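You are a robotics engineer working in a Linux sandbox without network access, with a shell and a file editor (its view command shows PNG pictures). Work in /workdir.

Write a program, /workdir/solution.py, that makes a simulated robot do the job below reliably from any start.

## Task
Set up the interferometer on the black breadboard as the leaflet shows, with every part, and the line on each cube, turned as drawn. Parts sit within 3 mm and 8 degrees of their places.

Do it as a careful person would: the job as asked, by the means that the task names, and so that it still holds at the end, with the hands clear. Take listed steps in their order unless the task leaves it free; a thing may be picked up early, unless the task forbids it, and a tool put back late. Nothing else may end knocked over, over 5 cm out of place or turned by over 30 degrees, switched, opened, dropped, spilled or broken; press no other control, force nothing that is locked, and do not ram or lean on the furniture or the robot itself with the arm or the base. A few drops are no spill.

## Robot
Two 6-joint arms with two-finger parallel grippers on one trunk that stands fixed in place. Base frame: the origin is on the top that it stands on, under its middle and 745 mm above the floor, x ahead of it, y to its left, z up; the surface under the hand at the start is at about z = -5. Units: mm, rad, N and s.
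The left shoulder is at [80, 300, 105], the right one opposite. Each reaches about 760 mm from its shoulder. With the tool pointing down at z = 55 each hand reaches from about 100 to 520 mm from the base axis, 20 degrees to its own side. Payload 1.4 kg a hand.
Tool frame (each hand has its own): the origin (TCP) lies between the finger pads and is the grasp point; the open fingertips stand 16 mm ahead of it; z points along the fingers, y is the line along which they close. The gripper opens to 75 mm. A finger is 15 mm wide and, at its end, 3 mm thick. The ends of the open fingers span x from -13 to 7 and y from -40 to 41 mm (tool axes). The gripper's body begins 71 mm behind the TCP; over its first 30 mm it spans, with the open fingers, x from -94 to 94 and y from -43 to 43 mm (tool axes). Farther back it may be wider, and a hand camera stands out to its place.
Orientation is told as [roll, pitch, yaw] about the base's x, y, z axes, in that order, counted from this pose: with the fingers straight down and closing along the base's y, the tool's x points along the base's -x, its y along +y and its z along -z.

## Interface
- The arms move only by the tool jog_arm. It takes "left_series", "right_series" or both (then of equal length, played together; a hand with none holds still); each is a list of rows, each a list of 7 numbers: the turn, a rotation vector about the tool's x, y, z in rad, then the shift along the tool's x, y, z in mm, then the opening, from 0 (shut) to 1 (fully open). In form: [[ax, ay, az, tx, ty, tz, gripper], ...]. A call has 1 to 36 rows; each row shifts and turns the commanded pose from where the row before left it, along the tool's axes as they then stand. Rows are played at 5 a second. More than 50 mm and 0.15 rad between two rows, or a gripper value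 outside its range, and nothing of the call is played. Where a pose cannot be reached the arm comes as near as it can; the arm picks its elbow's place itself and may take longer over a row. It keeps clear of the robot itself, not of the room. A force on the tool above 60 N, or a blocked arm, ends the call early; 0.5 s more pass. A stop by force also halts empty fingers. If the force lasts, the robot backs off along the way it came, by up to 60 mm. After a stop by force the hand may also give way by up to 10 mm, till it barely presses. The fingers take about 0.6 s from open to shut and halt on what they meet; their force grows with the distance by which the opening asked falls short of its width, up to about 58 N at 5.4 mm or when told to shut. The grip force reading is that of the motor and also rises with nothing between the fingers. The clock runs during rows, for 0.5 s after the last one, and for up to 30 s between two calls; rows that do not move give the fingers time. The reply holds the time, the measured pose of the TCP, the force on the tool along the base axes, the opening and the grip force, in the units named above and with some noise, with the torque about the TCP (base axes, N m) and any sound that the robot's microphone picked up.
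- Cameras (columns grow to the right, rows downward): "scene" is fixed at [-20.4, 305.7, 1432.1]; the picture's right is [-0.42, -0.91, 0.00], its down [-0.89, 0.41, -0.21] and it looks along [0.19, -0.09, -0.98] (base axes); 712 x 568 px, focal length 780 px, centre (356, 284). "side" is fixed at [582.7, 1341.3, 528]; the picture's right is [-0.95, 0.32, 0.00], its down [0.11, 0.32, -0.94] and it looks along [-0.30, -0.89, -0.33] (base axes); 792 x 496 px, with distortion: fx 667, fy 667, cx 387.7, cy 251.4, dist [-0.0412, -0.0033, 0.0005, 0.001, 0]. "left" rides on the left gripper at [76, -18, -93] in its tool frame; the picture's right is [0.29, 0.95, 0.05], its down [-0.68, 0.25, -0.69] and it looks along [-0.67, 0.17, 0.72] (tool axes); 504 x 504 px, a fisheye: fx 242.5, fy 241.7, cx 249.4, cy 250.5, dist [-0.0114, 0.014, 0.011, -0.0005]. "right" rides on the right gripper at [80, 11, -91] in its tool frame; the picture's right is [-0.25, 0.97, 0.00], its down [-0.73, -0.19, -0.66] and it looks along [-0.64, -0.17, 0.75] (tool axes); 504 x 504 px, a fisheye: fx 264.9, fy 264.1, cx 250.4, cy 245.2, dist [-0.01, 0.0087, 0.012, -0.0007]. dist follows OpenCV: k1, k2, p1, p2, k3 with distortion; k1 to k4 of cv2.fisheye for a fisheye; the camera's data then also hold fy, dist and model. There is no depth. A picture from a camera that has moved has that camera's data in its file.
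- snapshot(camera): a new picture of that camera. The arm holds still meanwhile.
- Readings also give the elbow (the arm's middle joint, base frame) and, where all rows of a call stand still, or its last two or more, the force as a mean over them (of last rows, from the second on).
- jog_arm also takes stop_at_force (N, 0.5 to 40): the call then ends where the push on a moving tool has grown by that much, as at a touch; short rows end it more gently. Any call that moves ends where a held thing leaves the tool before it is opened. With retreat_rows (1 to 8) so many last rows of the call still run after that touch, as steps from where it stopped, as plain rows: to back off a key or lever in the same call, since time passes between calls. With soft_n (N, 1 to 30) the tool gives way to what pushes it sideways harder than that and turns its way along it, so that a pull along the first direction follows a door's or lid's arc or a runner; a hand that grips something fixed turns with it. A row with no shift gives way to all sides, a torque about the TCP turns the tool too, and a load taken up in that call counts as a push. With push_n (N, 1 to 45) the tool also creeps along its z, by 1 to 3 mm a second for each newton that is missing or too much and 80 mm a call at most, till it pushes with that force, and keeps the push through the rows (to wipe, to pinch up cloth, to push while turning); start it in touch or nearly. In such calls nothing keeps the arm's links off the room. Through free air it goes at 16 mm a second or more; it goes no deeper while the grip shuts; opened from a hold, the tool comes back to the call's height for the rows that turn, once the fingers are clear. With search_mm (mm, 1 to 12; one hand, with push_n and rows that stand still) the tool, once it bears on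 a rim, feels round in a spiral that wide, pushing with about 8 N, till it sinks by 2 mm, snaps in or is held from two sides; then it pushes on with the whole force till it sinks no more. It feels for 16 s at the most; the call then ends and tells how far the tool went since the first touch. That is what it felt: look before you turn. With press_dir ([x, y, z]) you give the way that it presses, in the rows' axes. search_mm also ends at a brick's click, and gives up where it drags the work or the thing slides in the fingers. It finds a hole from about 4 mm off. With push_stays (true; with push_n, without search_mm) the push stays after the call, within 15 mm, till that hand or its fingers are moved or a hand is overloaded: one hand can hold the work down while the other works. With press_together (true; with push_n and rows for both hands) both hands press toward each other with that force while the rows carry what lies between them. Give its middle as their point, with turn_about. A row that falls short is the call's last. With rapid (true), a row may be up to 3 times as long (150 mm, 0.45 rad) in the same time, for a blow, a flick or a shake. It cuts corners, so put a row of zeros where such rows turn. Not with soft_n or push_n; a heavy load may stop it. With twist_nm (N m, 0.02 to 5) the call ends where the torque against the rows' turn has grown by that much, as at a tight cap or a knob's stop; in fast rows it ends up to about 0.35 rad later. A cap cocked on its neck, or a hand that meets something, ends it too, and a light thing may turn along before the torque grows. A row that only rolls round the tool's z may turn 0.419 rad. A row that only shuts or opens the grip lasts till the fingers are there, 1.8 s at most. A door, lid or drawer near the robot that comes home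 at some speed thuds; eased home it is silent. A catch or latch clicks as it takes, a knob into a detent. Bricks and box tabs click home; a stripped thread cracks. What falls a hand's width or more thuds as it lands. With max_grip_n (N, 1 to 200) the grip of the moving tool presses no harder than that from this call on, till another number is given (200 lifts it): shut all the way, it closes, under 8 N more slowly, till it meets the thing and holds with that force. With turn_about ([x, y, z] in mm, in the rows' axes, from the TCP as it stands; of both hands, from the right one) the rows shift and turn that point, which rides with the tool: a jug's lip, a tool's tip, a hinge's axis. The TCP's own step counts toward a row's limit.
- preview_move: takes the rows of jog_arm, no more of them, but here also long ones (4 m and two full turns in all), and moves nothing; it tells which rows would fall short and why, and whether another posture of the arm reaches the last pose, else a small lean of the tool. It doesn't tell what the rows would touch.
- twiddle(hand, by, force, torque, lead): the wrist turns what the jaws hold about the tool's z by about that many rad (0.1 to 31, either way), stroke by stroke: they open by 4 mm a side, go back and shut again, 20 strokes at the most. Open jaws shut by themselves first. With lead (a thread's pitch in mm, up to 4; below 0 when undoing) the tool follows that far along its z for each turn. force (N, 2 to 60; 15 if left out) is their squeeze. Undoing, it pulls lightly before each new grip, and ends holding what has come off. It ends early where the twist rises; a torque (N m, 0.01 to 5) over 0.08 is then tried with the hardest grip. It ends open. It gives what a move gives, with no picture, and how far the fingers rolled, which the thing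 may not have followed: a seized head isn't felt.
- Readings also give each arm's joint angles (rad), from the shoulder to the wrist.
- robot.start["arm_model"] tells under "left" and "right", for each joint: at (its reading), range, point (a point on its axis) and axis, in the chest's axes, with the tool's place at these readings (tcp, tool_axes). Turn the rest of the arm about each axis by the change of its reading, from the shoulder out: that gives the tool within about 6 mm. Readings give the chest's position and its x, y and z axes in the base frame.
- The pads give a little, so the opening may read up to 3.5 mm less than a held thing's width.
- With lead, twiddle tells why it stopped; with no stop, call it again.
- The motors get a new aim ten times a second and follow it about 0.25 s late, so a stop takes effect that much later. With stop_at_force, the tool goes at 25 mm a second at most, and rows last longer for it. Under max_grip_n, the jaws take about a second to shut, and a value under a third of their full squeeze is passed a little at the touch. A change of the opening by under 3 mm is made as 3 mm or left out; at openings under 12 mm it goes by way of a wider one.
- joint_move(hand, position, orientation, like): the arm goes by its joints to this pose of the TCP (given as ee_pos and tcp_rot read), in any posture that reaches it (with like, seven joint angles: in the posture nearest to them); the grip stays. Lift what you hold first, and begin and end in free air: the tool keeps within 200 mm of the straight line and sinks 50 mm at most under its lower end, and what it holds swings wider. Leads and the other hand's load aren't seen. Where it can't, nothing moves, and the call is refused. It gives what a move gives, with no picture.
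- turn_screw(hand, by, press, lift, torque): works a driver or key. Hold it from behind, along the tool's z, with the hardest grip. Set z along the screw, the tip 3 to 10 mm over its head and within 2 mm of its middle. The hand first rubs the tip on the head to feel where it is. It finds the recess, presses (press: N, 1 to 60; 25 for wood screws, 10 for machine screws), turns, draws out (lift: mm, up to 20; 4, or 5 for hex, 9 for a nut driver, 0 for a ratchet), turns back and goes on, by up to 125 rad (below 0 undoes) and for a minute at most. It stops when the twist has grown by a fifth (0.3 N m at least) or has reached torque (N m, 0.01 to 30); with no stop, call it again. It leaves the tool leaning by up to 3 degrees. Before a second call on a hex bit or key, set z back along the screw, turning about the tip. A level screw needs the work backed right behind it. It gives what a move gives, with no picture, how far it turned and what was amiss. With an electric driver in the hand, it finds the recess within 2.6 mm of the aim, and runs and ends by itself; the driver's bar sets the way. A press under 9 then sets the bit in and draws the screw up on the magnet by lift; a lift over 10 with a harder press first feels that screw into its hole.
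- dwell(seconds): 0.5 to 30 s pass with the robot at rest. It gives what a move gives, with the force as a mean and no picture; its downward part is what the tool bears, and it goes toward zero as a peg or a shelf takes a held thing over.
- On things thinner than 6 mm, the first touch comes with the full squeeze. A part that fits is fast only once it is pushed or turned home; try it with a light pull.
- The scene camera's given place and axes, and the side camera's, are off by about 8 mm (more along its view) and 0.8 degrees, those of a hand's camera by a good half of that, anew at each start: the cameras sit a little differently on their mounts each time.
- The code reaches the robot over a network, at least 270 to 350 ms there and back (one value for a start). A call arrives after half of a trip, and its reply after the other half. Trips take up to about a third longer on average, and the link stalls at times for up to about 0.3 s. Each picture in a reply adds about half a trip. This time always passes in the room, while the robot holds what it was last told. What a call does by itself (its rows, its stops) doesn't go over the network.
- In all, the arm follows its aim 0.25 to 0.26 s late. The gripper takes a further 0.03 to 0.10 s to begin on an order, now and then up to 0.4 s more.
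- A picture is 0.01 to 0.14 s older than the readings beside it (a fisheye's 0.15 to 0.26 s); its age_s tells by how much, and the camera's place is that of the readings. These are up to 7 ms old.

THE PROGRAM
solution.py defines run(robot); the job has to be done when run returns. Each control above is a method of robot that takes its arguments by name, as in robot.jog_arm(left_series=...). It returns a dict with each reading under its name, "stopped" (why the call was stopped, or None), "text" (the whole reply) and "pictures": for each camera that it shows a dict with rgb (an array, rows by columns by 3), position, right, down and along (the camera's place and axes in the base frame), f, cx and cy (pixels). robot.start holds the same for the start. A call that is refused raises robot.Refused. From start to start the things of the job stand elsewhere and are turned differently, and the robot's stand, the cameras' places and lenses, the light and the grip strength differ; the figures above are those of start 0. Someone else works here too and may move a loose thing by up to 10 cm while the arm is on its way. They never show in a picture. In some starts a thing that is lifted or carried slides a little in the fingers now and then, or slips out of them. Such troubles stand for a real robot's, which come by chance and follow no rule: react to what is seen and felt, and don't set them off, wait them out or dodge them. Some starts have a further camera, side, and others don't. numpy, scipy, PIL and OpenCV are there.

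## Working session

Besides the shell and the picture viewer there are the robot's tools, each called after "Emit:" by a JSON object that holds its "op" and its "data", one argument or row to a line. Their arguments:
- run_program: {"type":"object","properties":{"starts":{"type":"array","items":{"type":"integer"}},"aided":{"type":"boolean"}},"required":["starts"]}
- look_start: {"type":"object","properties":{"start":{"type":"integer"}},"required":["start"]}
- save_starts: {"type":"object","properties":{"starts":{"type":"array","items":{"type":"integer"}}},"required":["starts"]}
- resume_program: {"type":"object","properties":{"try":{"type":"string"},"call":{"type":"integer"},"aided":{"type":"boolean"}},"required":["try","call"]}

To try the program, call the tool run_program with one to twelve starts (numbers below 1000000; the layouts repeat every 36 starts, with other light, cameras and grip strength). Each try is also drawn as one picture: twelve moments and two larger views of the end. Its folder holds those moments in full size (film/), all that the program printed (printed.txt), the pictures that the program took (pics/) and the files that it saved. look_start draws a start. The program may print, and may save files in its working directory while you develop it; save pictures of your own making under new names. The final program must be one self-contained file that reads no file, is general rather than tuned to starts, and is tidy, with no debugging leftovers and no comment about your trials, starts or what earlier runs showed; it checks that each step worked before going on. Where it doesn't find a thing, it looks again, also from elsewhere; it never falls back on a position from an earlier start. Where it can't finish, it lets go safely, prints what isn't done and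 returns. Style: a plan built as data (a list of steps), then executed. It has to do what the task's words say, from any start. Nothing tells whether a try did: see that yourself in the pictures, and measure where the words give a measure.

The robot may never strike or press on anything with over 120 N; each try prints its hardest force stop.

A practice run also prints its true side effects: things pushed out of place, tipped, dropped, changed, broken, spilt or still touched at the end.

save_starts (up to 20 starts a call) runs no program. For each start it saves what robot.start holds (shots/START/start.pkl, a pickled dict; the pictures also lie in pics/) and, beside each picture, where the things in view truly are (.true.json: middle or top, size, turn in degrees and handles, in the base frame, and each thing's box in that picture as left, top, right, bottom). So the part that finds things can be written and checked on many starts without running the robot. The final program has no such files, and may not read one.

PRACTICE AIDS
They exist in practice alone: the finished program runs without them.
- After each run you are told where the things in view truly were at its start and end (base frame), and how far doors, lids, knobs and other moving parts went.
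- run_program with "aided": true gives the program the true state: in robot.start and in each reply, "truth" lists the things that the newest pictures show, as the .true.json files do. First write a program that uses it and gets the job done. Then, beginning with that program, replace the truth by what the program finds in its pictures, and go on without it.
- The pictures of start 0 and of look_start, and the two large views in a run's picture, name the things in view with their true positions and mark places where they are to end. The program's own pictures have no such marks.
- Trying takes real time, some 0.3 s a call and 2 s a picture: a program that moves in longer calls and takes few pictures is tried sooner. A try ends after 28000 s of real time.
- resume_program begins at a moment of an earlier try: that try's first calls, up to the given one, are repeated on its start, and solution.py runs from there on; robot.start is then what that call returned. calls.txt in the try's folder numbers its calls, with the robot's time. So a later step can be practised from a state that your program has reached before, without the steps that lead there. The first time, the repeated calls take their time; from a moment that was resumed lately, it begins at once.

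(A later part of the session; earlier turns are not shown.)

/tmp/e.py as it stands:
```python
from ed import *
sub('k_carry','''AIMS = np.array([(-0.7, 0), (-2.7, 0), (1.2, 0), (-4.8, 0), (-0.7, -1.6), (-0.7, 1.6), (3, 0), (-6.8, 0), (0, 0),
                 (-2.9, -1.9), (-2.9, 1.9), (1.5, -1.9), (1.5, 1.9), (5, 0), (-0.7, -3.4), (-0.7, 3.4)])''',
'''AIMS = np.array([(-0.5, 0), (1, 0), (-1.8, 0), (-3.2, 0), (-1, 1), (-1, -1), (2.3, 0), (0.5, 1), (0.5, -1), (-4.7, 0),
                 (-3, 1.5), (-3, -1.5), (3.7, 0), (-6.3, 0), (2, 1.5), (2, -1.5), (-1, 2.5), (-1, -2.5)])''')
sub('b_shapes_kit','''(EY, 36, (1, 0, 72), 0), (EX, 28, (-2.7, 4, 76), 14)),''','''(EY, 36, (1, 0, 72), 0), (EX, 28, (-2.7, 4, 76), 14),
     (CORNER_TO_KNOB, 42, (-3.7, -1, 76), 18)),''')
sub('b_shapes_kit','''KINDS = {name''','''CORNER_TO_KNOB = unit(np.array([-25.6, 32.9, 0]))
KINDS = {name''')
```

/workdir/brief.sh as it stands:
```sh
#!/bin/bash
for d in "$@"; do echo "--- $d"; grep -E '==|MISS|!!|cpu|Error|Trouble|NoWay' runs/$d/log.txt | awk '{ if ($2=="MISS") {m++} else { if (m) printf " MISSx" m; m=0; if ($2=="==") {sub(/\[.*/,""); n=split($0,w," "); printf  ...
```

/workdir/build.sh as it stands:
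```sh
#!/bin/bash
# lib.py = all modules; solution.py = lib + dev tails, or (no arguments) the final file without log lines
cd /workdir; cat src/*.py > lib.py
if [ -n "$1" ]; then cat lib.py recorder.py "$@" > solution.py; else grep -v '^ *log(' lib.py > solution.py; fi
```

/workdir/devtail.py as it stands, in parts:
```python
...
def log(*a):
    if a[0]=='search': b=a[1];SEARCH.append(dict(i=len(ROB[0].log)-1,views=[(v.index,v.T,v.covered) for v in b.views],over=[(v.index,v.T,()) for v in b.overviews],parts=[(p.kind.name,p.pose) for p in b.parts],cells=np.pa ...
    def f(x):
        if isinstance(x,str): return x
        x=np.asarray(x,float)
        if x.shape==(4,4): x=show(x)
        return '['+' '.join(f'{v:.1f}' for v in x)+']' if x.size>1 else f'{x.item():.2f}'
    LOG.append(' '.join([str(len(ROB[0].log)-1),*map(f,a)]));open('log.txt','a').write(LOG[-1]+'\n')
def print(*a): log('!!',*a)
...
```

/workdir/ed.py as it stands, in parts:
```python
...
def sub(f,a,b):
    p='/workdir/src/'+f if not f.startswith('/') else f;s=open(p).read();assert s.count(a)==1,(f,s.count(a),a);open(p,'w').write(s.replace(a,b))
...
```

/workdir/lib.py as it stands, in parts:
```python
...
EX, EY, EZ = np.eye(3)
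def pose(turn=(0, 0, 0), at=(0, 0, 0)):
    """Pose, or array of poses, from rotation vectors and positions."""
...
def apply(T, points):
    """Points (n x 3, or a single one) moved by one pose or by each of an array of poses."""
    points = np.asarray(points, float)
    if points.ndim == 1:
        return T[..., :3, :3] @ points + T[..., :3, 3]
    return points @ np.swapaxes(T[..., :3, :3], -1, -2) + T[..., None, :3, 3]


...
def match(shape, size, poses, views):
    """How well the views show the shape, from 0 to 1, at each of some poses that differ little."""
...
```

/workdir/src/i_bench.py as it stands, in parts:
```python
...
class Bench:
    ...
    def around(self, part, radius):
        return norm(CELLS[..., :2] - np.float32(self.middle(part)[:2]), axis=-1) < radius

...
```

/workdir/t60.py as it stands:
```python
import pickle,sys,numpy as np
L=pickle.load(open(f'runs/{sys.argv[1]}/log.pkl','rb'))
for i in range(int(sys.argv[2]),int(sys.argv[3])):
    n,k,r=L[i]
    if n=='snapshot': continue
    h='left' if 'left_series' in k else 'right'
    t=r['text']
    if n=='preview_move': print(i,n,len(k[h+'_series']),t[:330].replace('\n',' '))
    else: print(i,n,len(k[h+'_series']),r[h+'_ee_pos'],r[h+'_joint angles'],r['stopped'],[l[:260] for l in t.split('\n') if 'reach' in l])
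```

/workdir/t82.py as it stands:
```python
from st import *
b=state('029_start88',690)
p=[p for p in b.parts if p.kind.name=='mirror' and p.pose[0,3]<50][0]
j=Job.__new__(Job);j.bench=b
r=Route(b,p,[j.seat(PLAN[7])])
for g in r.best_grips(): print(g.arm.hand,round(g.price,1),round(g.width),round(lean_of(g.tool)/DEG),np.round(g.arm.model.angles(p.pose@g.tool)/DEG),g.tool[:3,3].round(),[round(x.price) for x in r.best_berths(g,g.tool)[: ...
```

```bash
cd /workdir && sed -i "s/'k_carry'/'k_carry.py'/; s/'b_shapes_kit'/'b_shapes_kit.py'/" /tmp/e.py && PYTHONPATH=. python3 /tmp/e.py && ./build.sh devtail.py; sed -n 175,366p src/i_bench.py
```

```text
            worth[(np.einsum("vpk,pk->vp", directions, direction) > 0.93) & seen] = 0

        for view in self.views:
            eye = np.float32(view.T[:3, 3])
            count(view.shows(points) & (norm(points - eye, axis=1) < 400 * sight(eye, points)), unit(points - eye))
        for _ in range(400):
            gains = worth @ np.float32(lacking > 0)
            best = gains.argmax()
            if gains[best] < least or len(chosen) >= 24:
                break
            arm, q = owners[best]
            if arm.risk(self.blind_room, q, hand_points(FULL_OPENING, arm.model.mount)) == 0:
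                chosen.append((arm, q))
                count(worth[best] > 0.2, directions[best])
            worth[best] = 0
        for arm, q in sorted(chosen, key=lambda entry: (entry[0].side, -entry[0].side * entry[1][0])):
            if self.visit(arm, q):
                view = arm.look()
                self.views.append(view.at(self.drift(view) @ view.T))

    def places(self, cells):
        """Points on the table, or on the board where that lies."""
        return CELLS[cells] + np.outer(self.table + self.backdrop[0][cells], EZ)

    def standing(self, kind, cells):
        """Parts of a kind that may stand on these cells."""
        places = self.places(cells) + EZ * self.size * STAND_FLOORS.get(kind.name, 0)
        for place in scan(kind, self.size, self.views, places, 6):
            views = nearest_views(self.views, place + EZ * self.size * kind.mark.centre[2], 6)
            yield Part(kind, fit_resting(kind, self.size, views, standing_turns(kind), place, 4))

    def lumps(self, kind, cells):
        """Points over these cells where the mark of such a part may be, apart from those of known parts."""
        places = self.places(cells)
        places = places[np.unique(places[:, :2] // 5, axis=0, return_index=True)[1]]
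        points = np.float32(places[:, None] + grid([0], [0], range(3, 100, 5))).reshape(-1, 3)
        known = [apply(part.pose, self.size * np.array(part.kind.mark.centre)) for part in self.parts if part.kind.name == kind.name]
        overview = self.overviews[-1]
        odds = sample(cv2.GaussianBlur(self.unexplained() * (overview.bare_table == 0), (0, 0), 4), overview.project(points))
        odds *= 0.4 * ramp(points[:, 2] - self.table, 70, 30)
        return [point for point in find_blobs(kind.mark.paint, self.size * kind.mark.radius, self.views, points, odds, 10)
                if all(norm(point - mark) > 15 for mark in known)]

    def lying(self, kind, cells):
        """Parts of a kind that may have fallen over on these cells."""
        look = FALLEN_CUBE if kind.name == "cube" else kind
        turns = lying_turns(kind.shape.lying_poses, self.size, 10)
        turns = pose(at=-apply(turns, self.size * np.array(look.mark.centre)) * (1, 1, 0)) @ turns
        for place in self.lumps(look, cells):
            views = nearest_views(self.views, place, 4)
            if len(views) < 3:
                continue
            ground = np.r_[place[:2], self.table + sample(self.backdrop[0], to_cells(place), cv2.INTER_NEAREST)]
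            flat = Part(kind, fit_resting(look, self.size, views, turns, ground, 12))
            free = Part(kind, fit_tumbled(kind, self.size, views, place)) if look is kind else flat
            part = free if self.merit(free) > 1.2 * self.merit(flat) else flat
            yield part
            if self.merit(part) > 3:
                return

    def presence(self, part, views):
        """How well the views bear out a part's outline; it is still there if this passes one."""
        return outline_match(part.kind.shape, self.size, part.pose, views) / (0.17 if part.fallen else 0.25)

    def unexplained(self):
        """One where the overview is no longer as it was at first, and shows no known part."""
        overview = self.overviews[-1]
        known = np.zeros_like(overview.bare_table)
        for part in self.parts:
            for outline in part.kind.shape.outlines:
                cv2.fillConvexPoly(known, cv2.convexHull(np.int32(overview.project(apply(part.pose, self.size * outline)))), 1)
        return overview.changes(self.overviews[1]) * (cv2.dilate(known, np.ones((5, 5))) == 0)

    def novelty(self, part):
        """The share of a part that lies where the overview has changed unaccountably."""
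        skin = apply(part.pose, self.size * part.kind.shape.skin)
        return sample(self.unexplained(), self.overviews[-1].project(skin)).mean()

    def merit(self, part):
        """How well the views show a part that isn't known yet; it counts as found if this passes one."""
        views = self.views_of(part, 5)
        faint = part.fallen and part.kind.name == "cube"
        shape = (FALLEN_CUBE if faint else part.kind).shape
        seen = match(shape, self.size, part.pose, views)[0] * outline_match(shape, self.size, part.pose, views)
        needed = np.interp(self.novelty(part) + 0.3 * faint, (0.55, 0.85), (0.15, 0.05) if part.fallen else (0.09, 0.07))
        return seen * min(1, 0.25 + len(views) / 4) / needed

    def overlap(self, part, other):
        skin = apply(inv(other.pose) @ part.pose, self.size * part.kind.shape.skin) / self.size
        return np.mean(other.kind.shape.distance(skin) < 1) > 0.45 or norm(self.middle(part) - self.middle(other)) < 15

    def admit(self, found):
        """Of these parts, add the best seen that are missing, can lie as they seem to, and overlap no other."""
        for part in sorted(found, key=self.merit, reverse=True):
            log("admit", part.kind.name, self.merit(part), self.novelty(part), self.middle(part), lean_of(part.pose) / DEG, any(self.overlap(part, other) for other in self.parts), self.is_borne(part)) if self.merit(part) > 0.6 else 0
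            if (self.merit(part) > 1 and part.kind in self.missing()
                    and not any(self.overlap(part, other) for other in self.parts) and self.is_borne(part)):
                self.parts.append(part)

    def take_stock(self, cells):
        self.admit([entry for kind in self.missing() for entry in self.standing(kind, cells)])

    def missing(self):
        return [kind for kind in KINDS.values() if sum(part.kind is kind for part in self.parts) < kind.count]

    def spots(self, cells):
        """A few points that stand for whatever is on these cells."""
        places = self.places(cells)
        tiles = np.unique(places[:, :2] // 45, axis=0, return_inverse=True)[1].ravel()
        return np.reshape([places[tiles == tile].mean(0) for tile in np.unique(tiles)], (-1, 3)) + 40 * EZ

    def find_parts(self):
        covered = self.work_area & (self.backdrop[1] > self.backdrop[0])
        self.survey(self.spots(covered), 2, 2.5)
        self.take_stock(ndimage.binary_dilation(covered, iterations=4))
        self.search(self.work_area)

    def is_borne(self, part):
        """Whether a part would rest on something, and neither float nor sink into it."""
        points = apply(part.pose, self.size * np.vstack(part.kind.shape.outlines)) - self.table * EZ
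        sure, likely = (sample(h, to_cells(points), cv2.INTER_NEAREST) for h in (self.backdrop[0], self.room().maps[..., 1]))
        return np.percentile(points[:, 2] - sure, 3) > -4 and np.min(points[:, 2] - likely) < 4

    def search(self, cells):
        """Look closely at whatever may be a missing part on these cells, standing or fallen."""
        kinds = self.missing() + [FALLEN_CUBE] * (KINDS["cube"] in self.missing())
        if kinds:
            self.survey(np.reshape([place for kind in kinds for place in self.lumps(kind, cells)], (-1, 3)), 3, 0.3)
            log("search", self, cells)
            self.take_stock(cells)
        for kind in self.missing():
            self.admit(self.lying(kind, cells))

    def confirm(self, part):
        """Measure a part again in the newest views, and forget it if it isn't there."""
        views, shape = self.views_of(part), part.kind.shape
        part.pose = fit_near(part.kind, self.size, views, part.pose, 3)
        if part.kind.name == "cube":
            part.pose = max(part.pose @ spin(EZ, [0, np.pi / 2]), key=lambda T: match(shape, self.size, T, views)[0])
        elif part.fallen:
            free = refine(shape, self.size, part.pose, views, np.repeat([0.1, 3], 3), pose(at=self.middle(part)))
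            if self.merit(Part(part.kind, free)) > 1.2 * self.merit(part):
                part.pose = free
        log("confirm", part.kind.name, [match(shape, self.size, part.pose, views)[0] * 10, self.presence(part, views), len(views)], self.on_board(part.pose))
        if self.presence(part, views) < 1:
            self.parts.remove(part)

    def around(self, part, radius):
        return norm(CELLS[..., :2] - np.float32(self.middle(part)[:2]), axis=-1) < radius

    def look_again(self, doubted=()):
        """Measure these parts anew, and all where the overview has changed; seek those that have left their places."""
        self.park(self.room(*doubted[:1]))
        changes = self.overviews[-1].changes(self.overview())
        self.set_board(self.board, self.size)
        pixels = [self.views[0].project(CELLS + np.float32(EZ * (self.table + z))) for z in (5, 35, 70)]
        stirred, cells = (self.work_area & np.any([sample(mask, at) > 0.5 for at in pixels], 0)
                          for mask in (changes, cv2.morphologyEx(changes, cv2.MORPH_OPEN, np.ones((7, 7)))))
        doubted = [part for part in self.parts if part in doubted or stirred[self.around(part, 20)].any()]
        self.survey(np.vstack([self.spots(cells & (self.backdrop[1] > 0)), *map(self.middle, doubted)]), 2, 0.4)
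        cells = ndimage.binary_dilation(cells, iterations=4)
        for part in doubted:
            self.confirm(part)
            if part not in self.parts:
                cells |= self.work_area & self.around(part, 120)
        self.search(cells)
        if self.missing():
            self.find_parts()

    def free_berths(self, part, room):
        """Where a part may wait for another grip: in a free holder, or on an open stretch of table."""
        berths = []
        if part.has_post:
            for x, y in HOLDERS:
                T = self.board @ pose(at=self.size * np.array([x, y, HOLDER_FLOOR]))
                if all(norm((other.pose - T)[:2, 3]) > 20 for other in self.parts if other is not part):
                    berths.append(Berth(T, self.size * (HOLDER_TOP - HOLDER_FLOOR), 3))
        clear = CELL * cv2.distanceTransform(np.uint8((room.maps[..., 1] == 0) & self.work_area), cv2.DIST_L2, 3)
        roomy = clear > (self.size * part.kind.shape.radius + 15 if part.fallen else 28)
        places, clear = self.places(roomy), clear[roomy]
        reach = np.array([norm(places[:, :2] - arm.foot[:2, 3], axis=1) for arm in self.arms])
        merit = np.minimum(clear, 70) - 0.1 * np.abs(reach - 330).sum(0)
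        hemmed_in = ramp(norm(places[:, :2], axis=1), 200, 100) * part.fallen
        for _ in range(30):
            best = merit.argmax()
            if merit[best] > -np.inf:
                price = 2 if part.kind.name == "cube" else 6 + 100 / clear[best]
                berths.append(Berth(pose(at=places[best]), 0, price + 10 * hemmed_in[best]))
                merit[norm(places - places[best], axis=1) < 50] = -np.inf
        return berths
```

```bash
cd /workdir && sed -i "s/state('029_start88',690)/state('025_start52',511)/" t82.py && python3 t82.py; grep -n -B1 -A3 -E 'out of reach' runs/029_start57/log.txt | head -20; python3 t60.py 029_start57 592 596 | cut -c1-400; awk '$1>=457 && $1<=592' runs/029_start57/log.txt | cut -c1-150
```

```text
right 9.0 35 168 [-139.  -21.   45.   81.    7.   27.] [-1.  0. 79.] [3]
right 20.1 28 168 [-101.  -19.   45.   80.   -4.  -24.] [-3.  4. 77.] [0]
right 26.7 41 174 [-122.  -22.   43.   79.    2.    6.] [-4. -1. 83.] [3]
190-592 == cube left 5.94 23.63 -0.00 25.02 [97.1 -98.6 0.8]
191:594 !! Setback: the left arm was stopped: out of reach.
192-612 confirm cube [7.5 2.7 3.0] [0.0 0.0 176.9 255.6 -198.7 -12.9]
193-612 confirm cube [7.3 2.5 3.0] [0.0 0.0 94.3 309.9 -2.7 -12.5]
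194-612 == cube left 5.60 23.63 -0.00 25.02 [96.4 -99.2 0.2]
593 preview_move 22 every row is in reach
594 jog_arm 22 [114.3, -188.1, 196.7] [1.438, 0.419, 0.0, 1.138, 0.894, 1.552, 0.166] None ['left hand out of reach, approached as far as the arm can: row 6 (row 6: the arm would meet the other arm; short by 3.0 mm and 0.017 rad)']
595 preview_move 33 every row is in reach
457 !! Setback: the cube isn't where it was expected.
489 confirm mirror [4.1 1.4 4.0] [0.0 0.0 -44.2 -25.2 12.3 4.0]
489 confirm lens [4.4 1.6 4.0] [0.0 0.0 179.5 -87.4 -75.0 4.1]
489 confirm mirror [4.2 1.6 4.0] [0.0 0.0 134.7 99.5 -75.2 3.9]
489 confirm trap [5.9 2.1 4.0] [0.0 0.0 -88.6 100.2 75.0 4.1]
489 confirm platform [5.6 2.0 4.0] [0.0 0.0 179.7 -25.6 -75.1 3.9]
489 confirm plate [5.6 1.8 4.0] [-0.0 -0.0 -179.8 37.5 12.8 54.1]
489 confirm cube [0.2 0.0 4.0] [0.0 0.0 82.8 353.2 63.3 -12.0]
489 confirm plate holder [2.4 1.0 4.0] [0.0 0.0 1.1 37.5 12.9 3.0]
489 confirm laser [3.9 1.5 4.0] [0.0 0.0 -0.4 -150.4 -75.4 3.6]
489 confirm screen [5.6 1.8 3.0] [0.0 0.0 -0.6 162.0 11.9 4.6]
489 confirm platform [4.1 1.4 3.0] [-0.0 -0.0 -176.3 99.7 12.3 3.8]
499 admit cube 5.71 0.76 [284.1 -137.9 13.2] 0.00 0.00 1.00
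499 admit plate holder 0.83 0.07 [279.0 118.5 43.1] 6.00 0.00 1.00
575 admit plate holder 0.69 0.04 [282.4 119.9 41.2] 0.00 0.00 1.00
575 admit plate holder 1.06 0.04 [282.9 120.9 43.7] 2.37 0.00 1.00
575 == cube left 12.27 23.63 -36.00 23.49 [83.5 -15.9 1.1]
578 look 2.52 [0.0 0.0 0.3 0.5 1.4 0.3]
579 down [0.2 -0.2 0.1 -0.9 -0.3 0.9]
580 closed -0.43 [0.3 -0.2 0.1 -0.6 -0.4 1.3]
582 held [4.6 5.6] [0.5 -0.0 -0.3 0.4 -0.2 -0.2] [0.5 0.5 -0.0]
582 berth 2.00 0.00
585 held [3.8 3.9] [-1.0 -0.0 0.9 0.1 -0.1 0.1] [0.4 0.0 -0.1]
587 over [-1.3 0.9 0.4] [0.2 0.2 -0.3]
588 lower -3.00 [1.6 -1.2 -0.3]
592 look 2.47 [0.0 0.0 0.6 -1.1 -2.1 -0.2]
592 == cube left 5.94 23.63 -0.00 25.02 [97.1 -98.6 0.8]
```

```bash
cd /workdir && cat > t83.py <<'E'
import glob,re,collections,numpy as np
K=collections.defaultdict(list)
for f in sorted(glob.glob('runs/02[1-9]_*/log.txt')):
    for l in open(f):
        m=re.match(r'\d+ confirm (.*?) \[(.*?)\] \[(.*?)\]',l)
        if m:
            a=np.array(m.group(2).split(),float);p=np.array(m.group(3).split(),float)
            if p[5]>1 and abs(p[0])+abs(p[1])<1: K[m.group(1)].append((a[1],(p[2]+22.5)%45-22.5,max(abs((p[3]+6.25)%12.5-6.25),abs((p[4]+6.25)%12.5-6.25)),p[5]))
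np.set_printoptions(precision=1,suppress=True,linewidth=200)
for k,v in K.items():
    v=np.array(v);print(k,len(v),'presence',np.sort(v[:,0])[:6],'yaw',np.sort(np.abs(v[:,1]))[-4:],'xy',np.sort(v[:,2])[-3:],'z',v[:,3].min(),v[:,3].max())
K=collections.defaultdict(list)
for f in sorted(glob.glob('runs/02[1-9]_*/log.txt')):
    prev=''
    for l in open(f):
        w=l.split()
        if len(w)<3: continue
        if w[1]=='==': name=' '.join(w[2:4]) if w[3]=='holder' else w[2]
        if w[1]=='look': K[name,'before' if prev=='==' else 'after'].append(float(w[2]))
        prev=w[1]
for k,v in sorted(K.items()): print(k,len(v),np.sort(v)[:9])
E
python3 t83.py
```

```text
cube 55 presence [2.1 2.1 2.2 2.2 2.2 2.2] yaw [2.5 2.6 2.7 3.3] xy [0.9 1.2 1.2] z 61.1 61.9
trap 35 presence [1.6 1.7 1.7 1.7 1.8 1.8] yaw [1.8 1.8 1.9 2.4] xy [0.4 0.6 0.6] z 3.5 4.4
plate holder 41 presence [1.  1.  1.1 1.1 1.1 1.1] yaw [1.5 1.9 2.6 3.3] xy [0.6 0.7 0.8] z 3.0 4.2
platform 88 presence [0.4 1.1 1.2 1.2 1.3 1.3] yaw [ 3.4  3.5  3.7 16.6] xy [0.8 0.8 3.5] z 2.8 4.5
lens 32 presence [1.5 1.6 1.6 1.6 1.6 1.7] yaw [1.1 1.2 1.8 3.5] xy [0.5 0.5 0.7] z 3.8 4.4
mirror 61 presence [1.2 1.4 1.4 1.4 1.4 1.4] yaw [1.3 1.4 1.5 1.6] xy [0.5 0.6 0.6] z 3.4 4.5
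laser 35 presence [0.9 1.1 1.3 1.4 1.5 1.5] yaw [1.6 1.9 2.7 3.3] xy [0.4 0.5 0.6] z 3.4 4.1
plate 29 presence [1.8 1.8 1.9 1.9 2.  2. ] yaw [1.5 2.  2.5 2.6] xy [0.9 0.9 1.2] z 53.6 54.3
screen 34 presence [1.7 1.7 1.7 1.7 1.7 1.8] yaw [0.9 1.  1.2 6.3] xy [0.6 0.7 0.9] z 3.8 4.7
('cube', 'after') 65 [2.2 2.2 2.2 2.2 2.3 2.3 2.4 2.4 2.5]
('cube', 'before') 81 [0.  0.1 0.1 2.3 2.3 2.4 2.4 2.4 2.5]
('laser', 'after') 40 [0.2 1.2 1.2 1.3 1.3 1.4 1.4 1.4 1.4]
('laser', 'before') 40 [1.2 1.3 1.3 1.6 1.7 1.7 1.7 1.8 1.8]
('lens', 'after') 30 [1.  1.2 1.2 1.3 1.3 1.4 1.4 1.4 1.4]
('lens', 'before') 31 [1.5 1.8 1.9 2.  2.  2.  2.1 2.1 2.2]
('mirror', 'after') 58 [1.3 1.4 1.5 1.5 1.5 1.6 1.6 1.6 1.6]
('mirror', 'before') 60 [0.7 1.6 1.7 1.7 1.8 1.8 1.9 2.  2. ]
('plate', 'after') 31 [0.  1.8 1.8 1.9 1.9 2.  2.  2.  2. ]
('plate', 'before') 32 [1.5 1.6 1.6 1.7 1.7 1.7 1.7 1.8 1.8]
('plate holder', 'after') 31 [1.6 1.6 1.7 1.7 1.8 1.9 1.9 1.9 1.9]
('plate holder', 'before') 34 [0.1 1.9 1.9 1.9 1.9 2.1 2.1 2.1 2.1]
('platform', 'after') 58 [0.4 1.9 1.9 2.  2.  2.  2.  2.1 2.1]
('platform', 'before') 69 [1.2 1.8 1.9 1.9 1.9 1.9 1.9 1.9 2. ]
('screen', 'after') 35 [1.7 1.7 1.7 1.9 1.9 1.9 2.  2.  2. ]
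('screen', 'before') 38 [0.8 1.1 1.8 1.9 1.9 1.9 2.  2.  2. ]
('trap', 'after') 33 [1.5 1.6 1.6 1.7 1.7 1.7 1.7 1.7 1.8]
('trap', 'before') 34 [1.8 1.8 1.9 1.9 2.  2.  2.  2.  2.1]
```

```bash
cd /workdir && cat > /tmp/e.py <<'E'
from ed import *
sub('i_bench.py','''        doubted = [part for part in self.parts if part in doubted or stirred[self.around(part, 20)].any()]
''','''        doubted = [part for part in self.parts
                   if (part in doubted or stirred[self.around(part, 20)].any()) and not self.is_laden(part)]
''')
sub('i_bench.py','''    def look_again(self''','''    def is_laden(self, part):
        """Whether a part carries another, which hides it and vouches for it."""
        top = apply(part.pose, self.size * part.kind.shape.high[2] * EZ)
        return any(norm(other.pose[:3, 3] - top) < 12 for other in self.parts if not (other.has_post or other.fallen))

    def look_again(self''')
E
PYTHONPATH=. python3 /tmp/e.py && ./build.sh devtail.py
```

```text
(no output)
```

Emit:
{"op": "run_program", "data": {
  "starts": [16,60,61,62]
}}

```text
start 16: the program ran to its end; ended at 1410 s after 709 calls; force stops 0; side effects: none; picture: runs/032_start16/film.png
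truly, at the start (base frame, mm): diode laser middle [424.0, -38.0, 42.0], turned -43.0 degrees; expander lens middle [423.0, -264.0, 43.0], turned 28.0 degrees; cube platform middle [135.0, 108.0, 31.0], turned 76.0 degrees; cube platform middle [405.0, -128.0, 31.0], turned -58.0 degrees; steering mirror middle [-9.0, -388.0, 43.0], turned 103.0 degrees; steering mirror middle [428.0, -320.0, 43.0], turned -139.0 degrees; phase plate holder middle [180.0, 48.0, 30.0], turned -66.0 degrees; fringe screen middle [365.0, 169.0, 50.0], turned -43.0 degrees; beam trap middle [258.0, 250.0, 41.0], turned -12.0 degrees; beam splitter cube middle [114.0, -144.0, 12.0], turned 149.0 degrees; beam splitter cube middle [459.0, -156.0, 12.0], turned 160.0 degrees; phase plate middle [202.0, -418.0, 27.0], turned 125.0 degrees; post stand middle [365.0, 169.0, 14.0], turned -96.0 degrees; post stand middle [259.0, -308.0, 24.0], turned 73.0 degrees; phase plate stand middle [202.0, -418.0, 8.0], turned -55.0 degrees; leaflet middle [614.0, -98.0, 126.0], turned -100.0 degrees
truly, at the end (base frame, mm): diode laser middle [222.0, 80.0, 58.0], turned -99.0 degrees; expander lens middle [214.0, 20.0, 60.0], turned -6.0 degrees; cube platform middle [207.0, -41.0, 47.0], turned 83.0 degrees; cube platform middle [278.0, -173.0, 47.0], turned -96.0 degrees; steering mirror middle [190.0, -165.0, 60.0], turned 127.0 degrees; steering mirror middle [295.0, -49.0, 60.0], turned -51.0 degrees; phase plate holder middle [285.0, -112.0, 46.0], turned 176.0 degrees; fringe screen middle [270.0, -234.0, 63.0], turned 174.0 degrees; beam trap middle [338.0, -180.0, 58.0], turned -96.0 degrees; beam splitter cube middle [278.0, -174.0, 85.0], turned 84.0 degrees; beam splitter cube middle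 [207.0, -40.0, 85.0], turned 83.0 degrees; phase plate middle [285.0, -112.0, 88.0], turned 176.0 degrees; cage rod middle [170.0, -666.0, 63.0], turned -98.0 degrees; cage rod middle [211.0, -672.0, 63.0], turned -98.0 degrees; lamp puck middle [197.0, -585.0, 16.0], turned -79.0 degrees; cage rod middle [253.0, -679.0, 63.0], turned -98.0 degrees
709 !! All parts are seated as drawn. 709 cpu 184.51 MB 736.05

start 60: the program ran to its end; ended at 1221 s after 607 calls; force stops 0; side effects: none; picture: runs/032_start60/film.png
truly, at the start (base frame, mm): diode laser middle [454.0, 64.0, 40.0], turned 25.0 degrees; expander lens middle [472.0, 310.0, 41.0], turned 45.0 degrees; cube platform middle [238.0, -351.0, 28.0], turned 160.0 degrees; cube platform middle [327.0, 325.0, 28.0], turned 125.0 degrees; steering mirror middle [469.0, -41.0, 41.0], turned 111.0 degrees; steering mirror middle [170.0, 76.0, 41.0], turned -168.0 degrees; phase plate holder middle [435.0, -172.0, 27.0], turned -153.0 degrees; fringe screen middle [360.0, 240.0, 49.0], turned -96.0 degrees; beam trap middle [149.0, -171.0, 39.0], turned -58.0 degrees; beam splitter cube middle [518.0, -270.0, 8.0], turned 24.0 degrees; beam splitter cube middle [516.0, -90.0, 8.0], turned 40.0 degrees; phase plate middle [388.0, -354.0, 24.0], turned 99.0 degrees; post stand middle [360.0, 240.0, 9.0], turned -106.0 degrees; phase plate stand middle [388.0, -354.0, 3.0], turned -81.0 degrees; post stand middle [332.0, -247.0, 9.0], turned -88.0 degrees; objective cell middle [412.0, -461.0, 3.0], turned -63.0 degrees
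truly, at the end (base frame, mm): diode laser middle [246.0, 151.0, 58.0], turned -93.0 degrees; expander lens middle [244.0, 85.0, 59.0], turned 0.0 degrees; cube platform middle [334.0, -117.0, 46.0], turned -1.0 degrees; cube platform middle [243.0, 19.0, 46.0], turned -1.0 degrees; steering mirror middle [339.0, 19.0, 59.0], turned -47.0 degrees; steering mirror middle [238.0, -118.0, 59.0], turned 135.0 degrees; phase plate holder middle [336.0, -50.0, 45.0], turned 179.0 degrees; fringe screen middle [333.0, -184.0, 62.0], turned 178.0 degrees; beam trap middle [400.0, -118.0, 57.0], turned -91.0 degrees; beam splitter cube middle [335.0, -117.0, 87.0], turned -91.0 degrees; beam splitter cube middle [243.0, 19.0, 87.0], turned -91.0 degrees; phase plate middle [335.0, -50.0, 90.0], turned -1.0 degrees; lamp puck middle [232.0, -532.0, 8.0], turned -36.0 degrees; cage rod middle [298.0, -632.0, 61.0], turned -85.0 degrees; cage rod middle [342.0, -628.0, 61.0], turned -85.0 degrees; target cell middle [349.0, -517.0, 3.0], turned -44.0 degrees
607 !! All parts are seated as drawn. 607 cpu 136.45 MB 744.06

start 61: the program ran to its end; ended at 1113 s after 536 calls; force stops 0; side effects: none; picture: runs/032_start61/film.png
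truly, at the start (base frame, mm): diode laser middle [258.0, -448.0, 39.0], turned -150.0 degrees; expander lens middle [389.0, -445.0, 40.0], turned -118.0 degrees; cube platform middle [264.0, 261.0, 28.0], turned 88.0 degrees; cube platform middle [153.0, -176.0, 28.0], turned 64.0 degrees; steering mirror middle [87.0, -108.0, 40.0], turned 117.0 degrees; steering mirror middle [461.0, -145.0, 40.0], turned -99.0 degrees; phase plate holder middle [430.0, 264.0, 26.0], turned 165.0 degrees; fringe screen middle [271.0, 161.0, 47.0], turned -81.0 degrees; beam trap middle [413.0, 123.0, 38.0], turned -26.0 degrees; beam splitter cube middle [471.0, -482.0, 9.0], turned 129.0 degrees; beam splitter cube middle [351.0, -545.0, 9.0], turned -122.0 degrees; phase plate middle [455.0, -405.0, 24.0], turned 76.0 degrees; lamp puck middle [262.0, -600.0, 10.0], turned -95.0 degrees; post stand middle [271.0, 161.0, 10.0], turned -79.0 degrees; target cell middle [397.0, -589.0, 5.0], turned -64.0 degrees; cage rod middle [404.0, -740.0, 61.0], turned -55.0 degrees
truly, at the end (base frame, mm): diode laser middle [246.0, 56.0, 55.0], turned -83.0 degrees; expander lens middle [252.0, -6.0, 57.0], turned 7.0 degrees; cube platform middle [259.0, -68.0, 44.0], turned -83.0 degrees; cube platform middle [361.0, -184.0, 44.0], turned 96.0 degrees; steering mirror middle [348.0, -56.0, 57.0], turned -38.0 degrees; steering mirror middle [271.0, -196.0, 57.0], turned 141.0 degrees; phase plate holder middle [354.0, -121.0, 43.0], turned -173.0 degrees; fringe screen middle [367.0, -246.0, 60.0], turned -173.0 degrees; beam trap middle [422.0, -177.0, 55.0], turned -84.0 degrees; beam splitter cube middle [260.0, -68.0, 83.0], turned 97.0 degrees; beam splitter cube middle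 [361.0, -184.0, 83.0], turned 96.0 degrees; phase plate middle [355.0, -121.0, 86.0], turned -172.0 degrees; lamp puck middle [262.0, -600.0, 10.0], turned -95.0 degrees
536 !! All parts are seated as drawn. 536 cpu 150.26 MB 722.90

start 62: the program ran to its end; ended at 1141 s after 549 calls; force stops 0; side effects: none; picture: runs/032_start62/film.png
truly, at the start (base frame, mm): diode laser middle [207.0, 247.0, 38.0], turned -18.0 degrees; expander lens middle [292.0, -61.0, 40.0], turned -103.0 degrees; cube platform middle [446.0, 207.0, 27.0], turned -49.0 degrees; cube platform middle [191.0, 98.0, 27.0], turned 156.0 degrees; steering mirror middle [495.0, -164.0, 40.0], turned -108.0 degrees; steering mirror middle [215.0, 402.0, 40.0], turned -14.0 degrees; phase plate holder middle [438.0, 2.0, 25.0], turned 115.0 degrees; fringe screen middle [392.0, 438.0, 47.0], turned -39.0 degrees; beam trap middle [366.0, -64.0, 38.0], turned -63.0 degrees; beam splitter cube middle [372.0, -181.0, 7.0], turned -1.0 degrees; beam splitter cube middle [142.0, -152.0, 7.0], turned -49.0 degrees; phase plate middle [323.0, -247.0, 23.0], turned 96.0 degrees; phase plate stand middle [323.0, -247.0, 2.0], turned -84.0 degrees; objective cell middle [401.0, -391.0, 2.0], turned -144.0 degrees; target cell middle [302.0, -379.0, 2.0], turned -113.0 degrees; post stand middle [392.0, 438.0, 8.0], turned -106.0 degrees
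truly, at the end (base frame, mm): diode laser middle [261.0, 313.0, 56.0], turned -95.0 degrees; expander lens middle [255.0, 249.0, 57.0], turned -5.0 degrees; cube platform middle [329.0, 44.0, 44.0], turned -6.0 degrees; cube platform middle [249.0, 183.0, 44.0], turned 84.0 degrees; steering mirror middle [343.0, 177.0, 57.0], turned -49.0 degrees; steering mirror middle [235.0, 51.0, 57.0], turned 130.0 degrees; phase plate holder middle [335.0, 110.0, 43.0], turned 174.0 degrees; fringe screen middle [323.0, -21.0, 60.0], turned -5.0 degrees; beam trap middle [393.0, 39.0, 55.0], turned -95.0 degrees; beam splitter cube middle [248.0, 183.0, 84.0], turned 84.0 degrees; beam splitter cube middle [329.0, 44.0, 84.0], turned -96.0 degrees; phase plate middle [335.0, 110.0, 88.0], turned -5.0 degrees; cage base middle [212.0, -605.0, 6.0], turned -56.0 degrees; cage rod middle [245.0, -434.0, 65.0], turned -117.0 degrees; cage rod middle [288.0, -456.0, 65.0], turned -117.0 degrees; cage plate middle [157.0, -742.0, -1.0], turned -127.0 degrees
549 !! All parts are seated as drawn. 549 cpu 158.74 MB 724.10
```

```bash
cd /workdir && ./brief.sh $(cd runs; ls -d 032_*)
```

```text
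--- 032_start16
 | 160 plate-h r 2.77/-30 | 186 platform l 1.60/-36 MISSx1 | 215 platform r 4.62/-12 | 239 trap r 6.00/-36 | 262 screen l 4.56/-24 | 288 screen r 0.48/-24 MISSx2 | 325 lens r 1.86/-30 MISSx1 | 356 laser l 1.26/-30 MISSx7 | 444 mirror r 2.15/-24 MISSx2 | 482 mirror r 9.64/12 | 487 mirror r 18.36/6 | 492 mirror r 26.18/6
499 !! Setback: the right arm was stopped: out of reach.
 | 531 mirror r 9.65/12 | 538 mirror r 18.40/6 | 543 mirror r 25.59/24 | 548 mirror r 40.28/24 | 571 cube r 7.68/0 | 594 plate r 5.63/-24 MISSx6 | 663 cube r 9.15/-6
709 !! All parts are seated as drawn.
709 cpu 184.51 MB 736.05
--- 032_start60
 | 154 plate-h r 3.58/-24 | 175 mirror r 0.91/-18 | 195 platform l 3.25/-18 MISSx1 | 227 platform r 4.30/-18 MISSx2 | 269 trap r 1.63/-24 | 291 screen r 1.61/-48 MISSx3 | 342 lens l 0.50/-24 | 369 laser l 1.07/-24 | 389 mirror r 8.21/-24 | 417 mirror l 4.12/-24 MISSx3 | 466 mirror r 0.53/-24 | 496 plate r 4.53/-6 MISSx1 | 526 cube r 9.01/-6 | 549 cube r 18.90/-6
607 !! All parts are seated as drawn.
607 cpu 136.45 MB 744.06
--- 032_start61
 | 160 mirror l 5.02/-48 MISSx2 | 200 platform l 2.28/-12 | 226 platform l 3.81/-42 | 248 plate-h l 3.38/-30 | 272 trap l 6.54/-18 | 295 trap r 1.64/-24 | 319 screen r 1.14/-36 | 345 lens r 1.07/-24 | 368 laser r 0.83/-30 MISSx2 | 403 mirror r 5.06/-6 | 426 plate r 4.42/-24 | 452 cube r 6.00/-6 | 476 cube r 8.90/0
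536 !! All parts are seated as drawn.
536 cpu 150.26 MB 722.90
--- 032_start62
 | 160 laser l 1.63/0 | 180 lens l 1.66/-18 | 201 plate-h l 2.53/-30 | 221 trap r 2.10/-24 | 246 platform l 1.24/-18 | 270 platform l 4.95/-24 MISSx2 | 306 screen l 0.91/-30 | 329 mirror l 1.49/-6 MISSx1 | 362 mirror r 5.63/-42 MISSx1 | 401 mirror l 0.87/-24 | 425 plate r 5.88/-30 MISSx1 | 455 cube l 8.49/-6 | 476 cube r 12.60/-24 | 495 cube l 5.42/-6
549 !! All parts are seated as drawn.
549 cpu 158.74 MB 724.10
```

```bash
cd /workdir; python3 t60.py 032_start16 492 503 | cut -c1-330; python3 t60.py 032_start16 549 560 | cut -c1-250; awk '$1>=492 && $1<=500 || $1>=548 && $1<=571 || $1>=594 && $1<=663' runs/032_start16/log.txt | grep -v MISS | cut -c1-150
```

```text
492 preview_move 33 right hand would fall short: row 31, 32, 33 (row 31: the arm would meet the robot's body; short by 25.0 mm and 0.035 rad; no clear posture reaches the last pose from here)
493 preview_move 28 every row is in reach
494 jog_arm 28 [31.9, -374.7, 127.0] [-2.084, -0.644, 0.0, 2.244, 1.482, 1.534, 0.138] None []
496 jog_arm 17 [20.9, -374.1, 91.6] [-2.131, -0.372, 0.0, 2.313, 1.401, 1.552, 0.068] None ["right hand out of reach, approached as far as the arm can: row 14 (row 14: the arm would meet the robot's body; short by 4.0 mm and 0.0 rad)"]
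497 jog_arm 3 [21.0, -374.0, 91.7] [-2.131, -0.372, 0.0, 2.313, 1.401, 1.552, 0.068] None []
498 jog_arm 3 [21.0, -374.0, 91.7] [-2.131, -0.372, 0.0, 2.313, 1.401, 1.552, 0.068] None []
499 jog_arm 17 [17.8, -375.3, 135.0] [-2.073, -0.7, 0.0, 2.22, 1.463, 1.604, 0.115] None []
500 preview_move 9 every row is in reach
501 jog_arm 10 [38.7, -586.0, 302.0] [-1.637, -0.237, 0.0, 1.412, 1.244, 1.583, 0.0] None []
549 preview_move 11 every row is in reach
550 jog_arm 11 [27.5, -377.7, 131.3] [-2.105, -0.621, 0.0, 2.218, 1.487, 1.529, 0.112] None []
552 jog_arm 20 [20.8, -376.4, 86.1] [-2.175, -0.037, 0.0, 2.243, 1.459, 1.515, 0.04] None []
553 jog_arm 9 [20.4, -379.9, 89.3] [-2.145, -0.028, 0.0, 2.22, 1.475, 1.522, 0.042] None []
554 jog_arm 8 [22.3, -379.7, 87.2] [-2.131, -0.028, 0.0, 2.229, 1.466, 1.52, 0.045] None []
555 jog_arm 3 [22.2, -379.6, 86.8] [-2.129, -0.023, 0.0, 2.229, 1.466, 1.522, 0.045] None []
556 jog_arm 14 [22.1, -378.6, 120.3] [-2.08, -0.463, 0.0, 2.218, 1.484, 1.566, 0.099] None []
558 preview_move 18 every row is in reach
559 jog_arm 18 [188.8, -167.0, 131.4] [0.185, -0.627, 0.0, 2.367, 1.314, 1.136, 1.953] None []
492 == mirror right 26.18 41.38 6.00 76.86 [21.5 -393.3 3.1]
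495 look 1.91 [0.0 0.0 0.6 -2.6 -1.0 -0.2]
499 !! Setback: the right arm was stopped: out of reach.
548 == mirror right 40.28 41.38 24.00 76.70 [20.5 -392.8 3.3]
551 look 2.03 [0.0 0.0 -0.4 -1.3 -1.9 -0.3]
552 down [0.2 1.2 -0.0 1.4 -3.5 2.3]
555 closed -0.68 [1.4 1.6 -1.9 0.4 0.4 0.8]
557 held [3.3 4.7] [1.4 -0.0 -0.1 0.1 -0.3 -0.5] [-1.5 1.2 0.5]
557 berth 0.00 33.49
560 held [3.8 4.3] [-0.5 -0.0 -0.0 0.0 -0.2 0.0] [0.4 -0.1 -0.0]
564 over [-0.3 0.0 2.7] [-0.8 1.6 -1.2]
565 lower 26.49 [0.4 -0.3 25.5]
566 lower 18.49 [-0.1 -0.0 18.0]
567 lower -3.00 [1.0 2.0 12.0]
571 look 1.83 [0.0 0.0 -1.1 -0.2 0.3 0.0]
571 == cube right 7.68 24.63 -0.00 25.73 [123.9 -142.2 3.1]
594 look 2.06 [0.0 0.0 -0.9 0.0 -0.6 0.1]
594 == plate right 5.63 5.91 -24.00 43.76 [226.7 -412.7 8.1]
597 look 1.54 [0.0 0.0 3.8 1.9 -4.3 -0.0]
598 down [0.0 0.5 0.0 1.0 0.8 2.2]
600 closed -0.91 [0.2 0.7 0.3 0.2 -0.4 1.2]
602 held [2.1 4.3] [0.3 0.0 -0.0 1.0 -0.4 1.2] [-0.8 -0.1 -1.5]
602 berth 0.00 10.74
605 held [4.0 4.4] [-0.3 -0.0 0.3 0.1 -0.2 0.2] [-0.0 0.1 -0.3]
608 over [-0.4 -0.1 2.8] [-0.5 0.3 0.1]
609 lower 3.74 [0.6 0.9 8.4]
612 held [4.2 4.3] [0.0 0.0 0.2 -0.0 -0.1 -0.0] [-0.0 -0.1 0.0]
618 over [-0.2 0.4 2.0] [0.3 -0.3 -0.2]
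619 lower 3.74 [2.6 1.1 8.4]
622 held [4.5 4.5] [-0.1 0.0 0.2 0.0 -0.1 0.0] [0.0 0.0 -0.0]
628 over [-0.4 -0.2 2.3] [0.3 -0.3 -0.1]
629 lower 3.74 [1.5 1.2 8.9]
632 held [4.4 4.3] [-0.1 0.0 0.2 0.0 -0.1 0.0] [-0.0 0.1 -0.0]
634 over [-0.1 -0.3 1.1] [-0.3 0.2 0.0]
635 lower 3.74 [0.9 0.9 8.6]
638 held [4.2 4.4] [-0.3 -0.0 0.6 0.6 -0.2 1.4] [-0.0 0.2 -1.6]
641 over [-0.1 0.1 2.0] [-0.0 -0.4 0.0]
642 lower 3.74 [0.9 1.1 7.3]
643 lower -3.00 [2.1 1.8 7.5]
646 held [4.5 4.6] [0.0 0.0 0.3 0.2 -0.1 0.4] [-0.0 -0.1 -0.5]
650 over [0.5 0.3 1.7] [0.1 -0.6 0.1]
651 lower 3.74 [0.9 0.6 7.0]
652 lower -3.00 [3.5 2.8 7.3]
655 held [4.5 4.6] [0.0 -0.0 0.2 0.1 -0.1 0.2] [-0.0 -0.0 -0.2]
657 over [-0.0 -0.1 4.4] [0.1 -0.2 0.2]
658 lower 3.74 [1.1 0.9 6.9]
659 lower -3.00 [0.8 -0.0 -2.4]
663 look 1.70 [0.0 0.0 2.1 -0.0 0.7 -0.1]
663 == cube right 9.15 24.63 -6.00 25.69 [468.3 -135.9 2.7]
```

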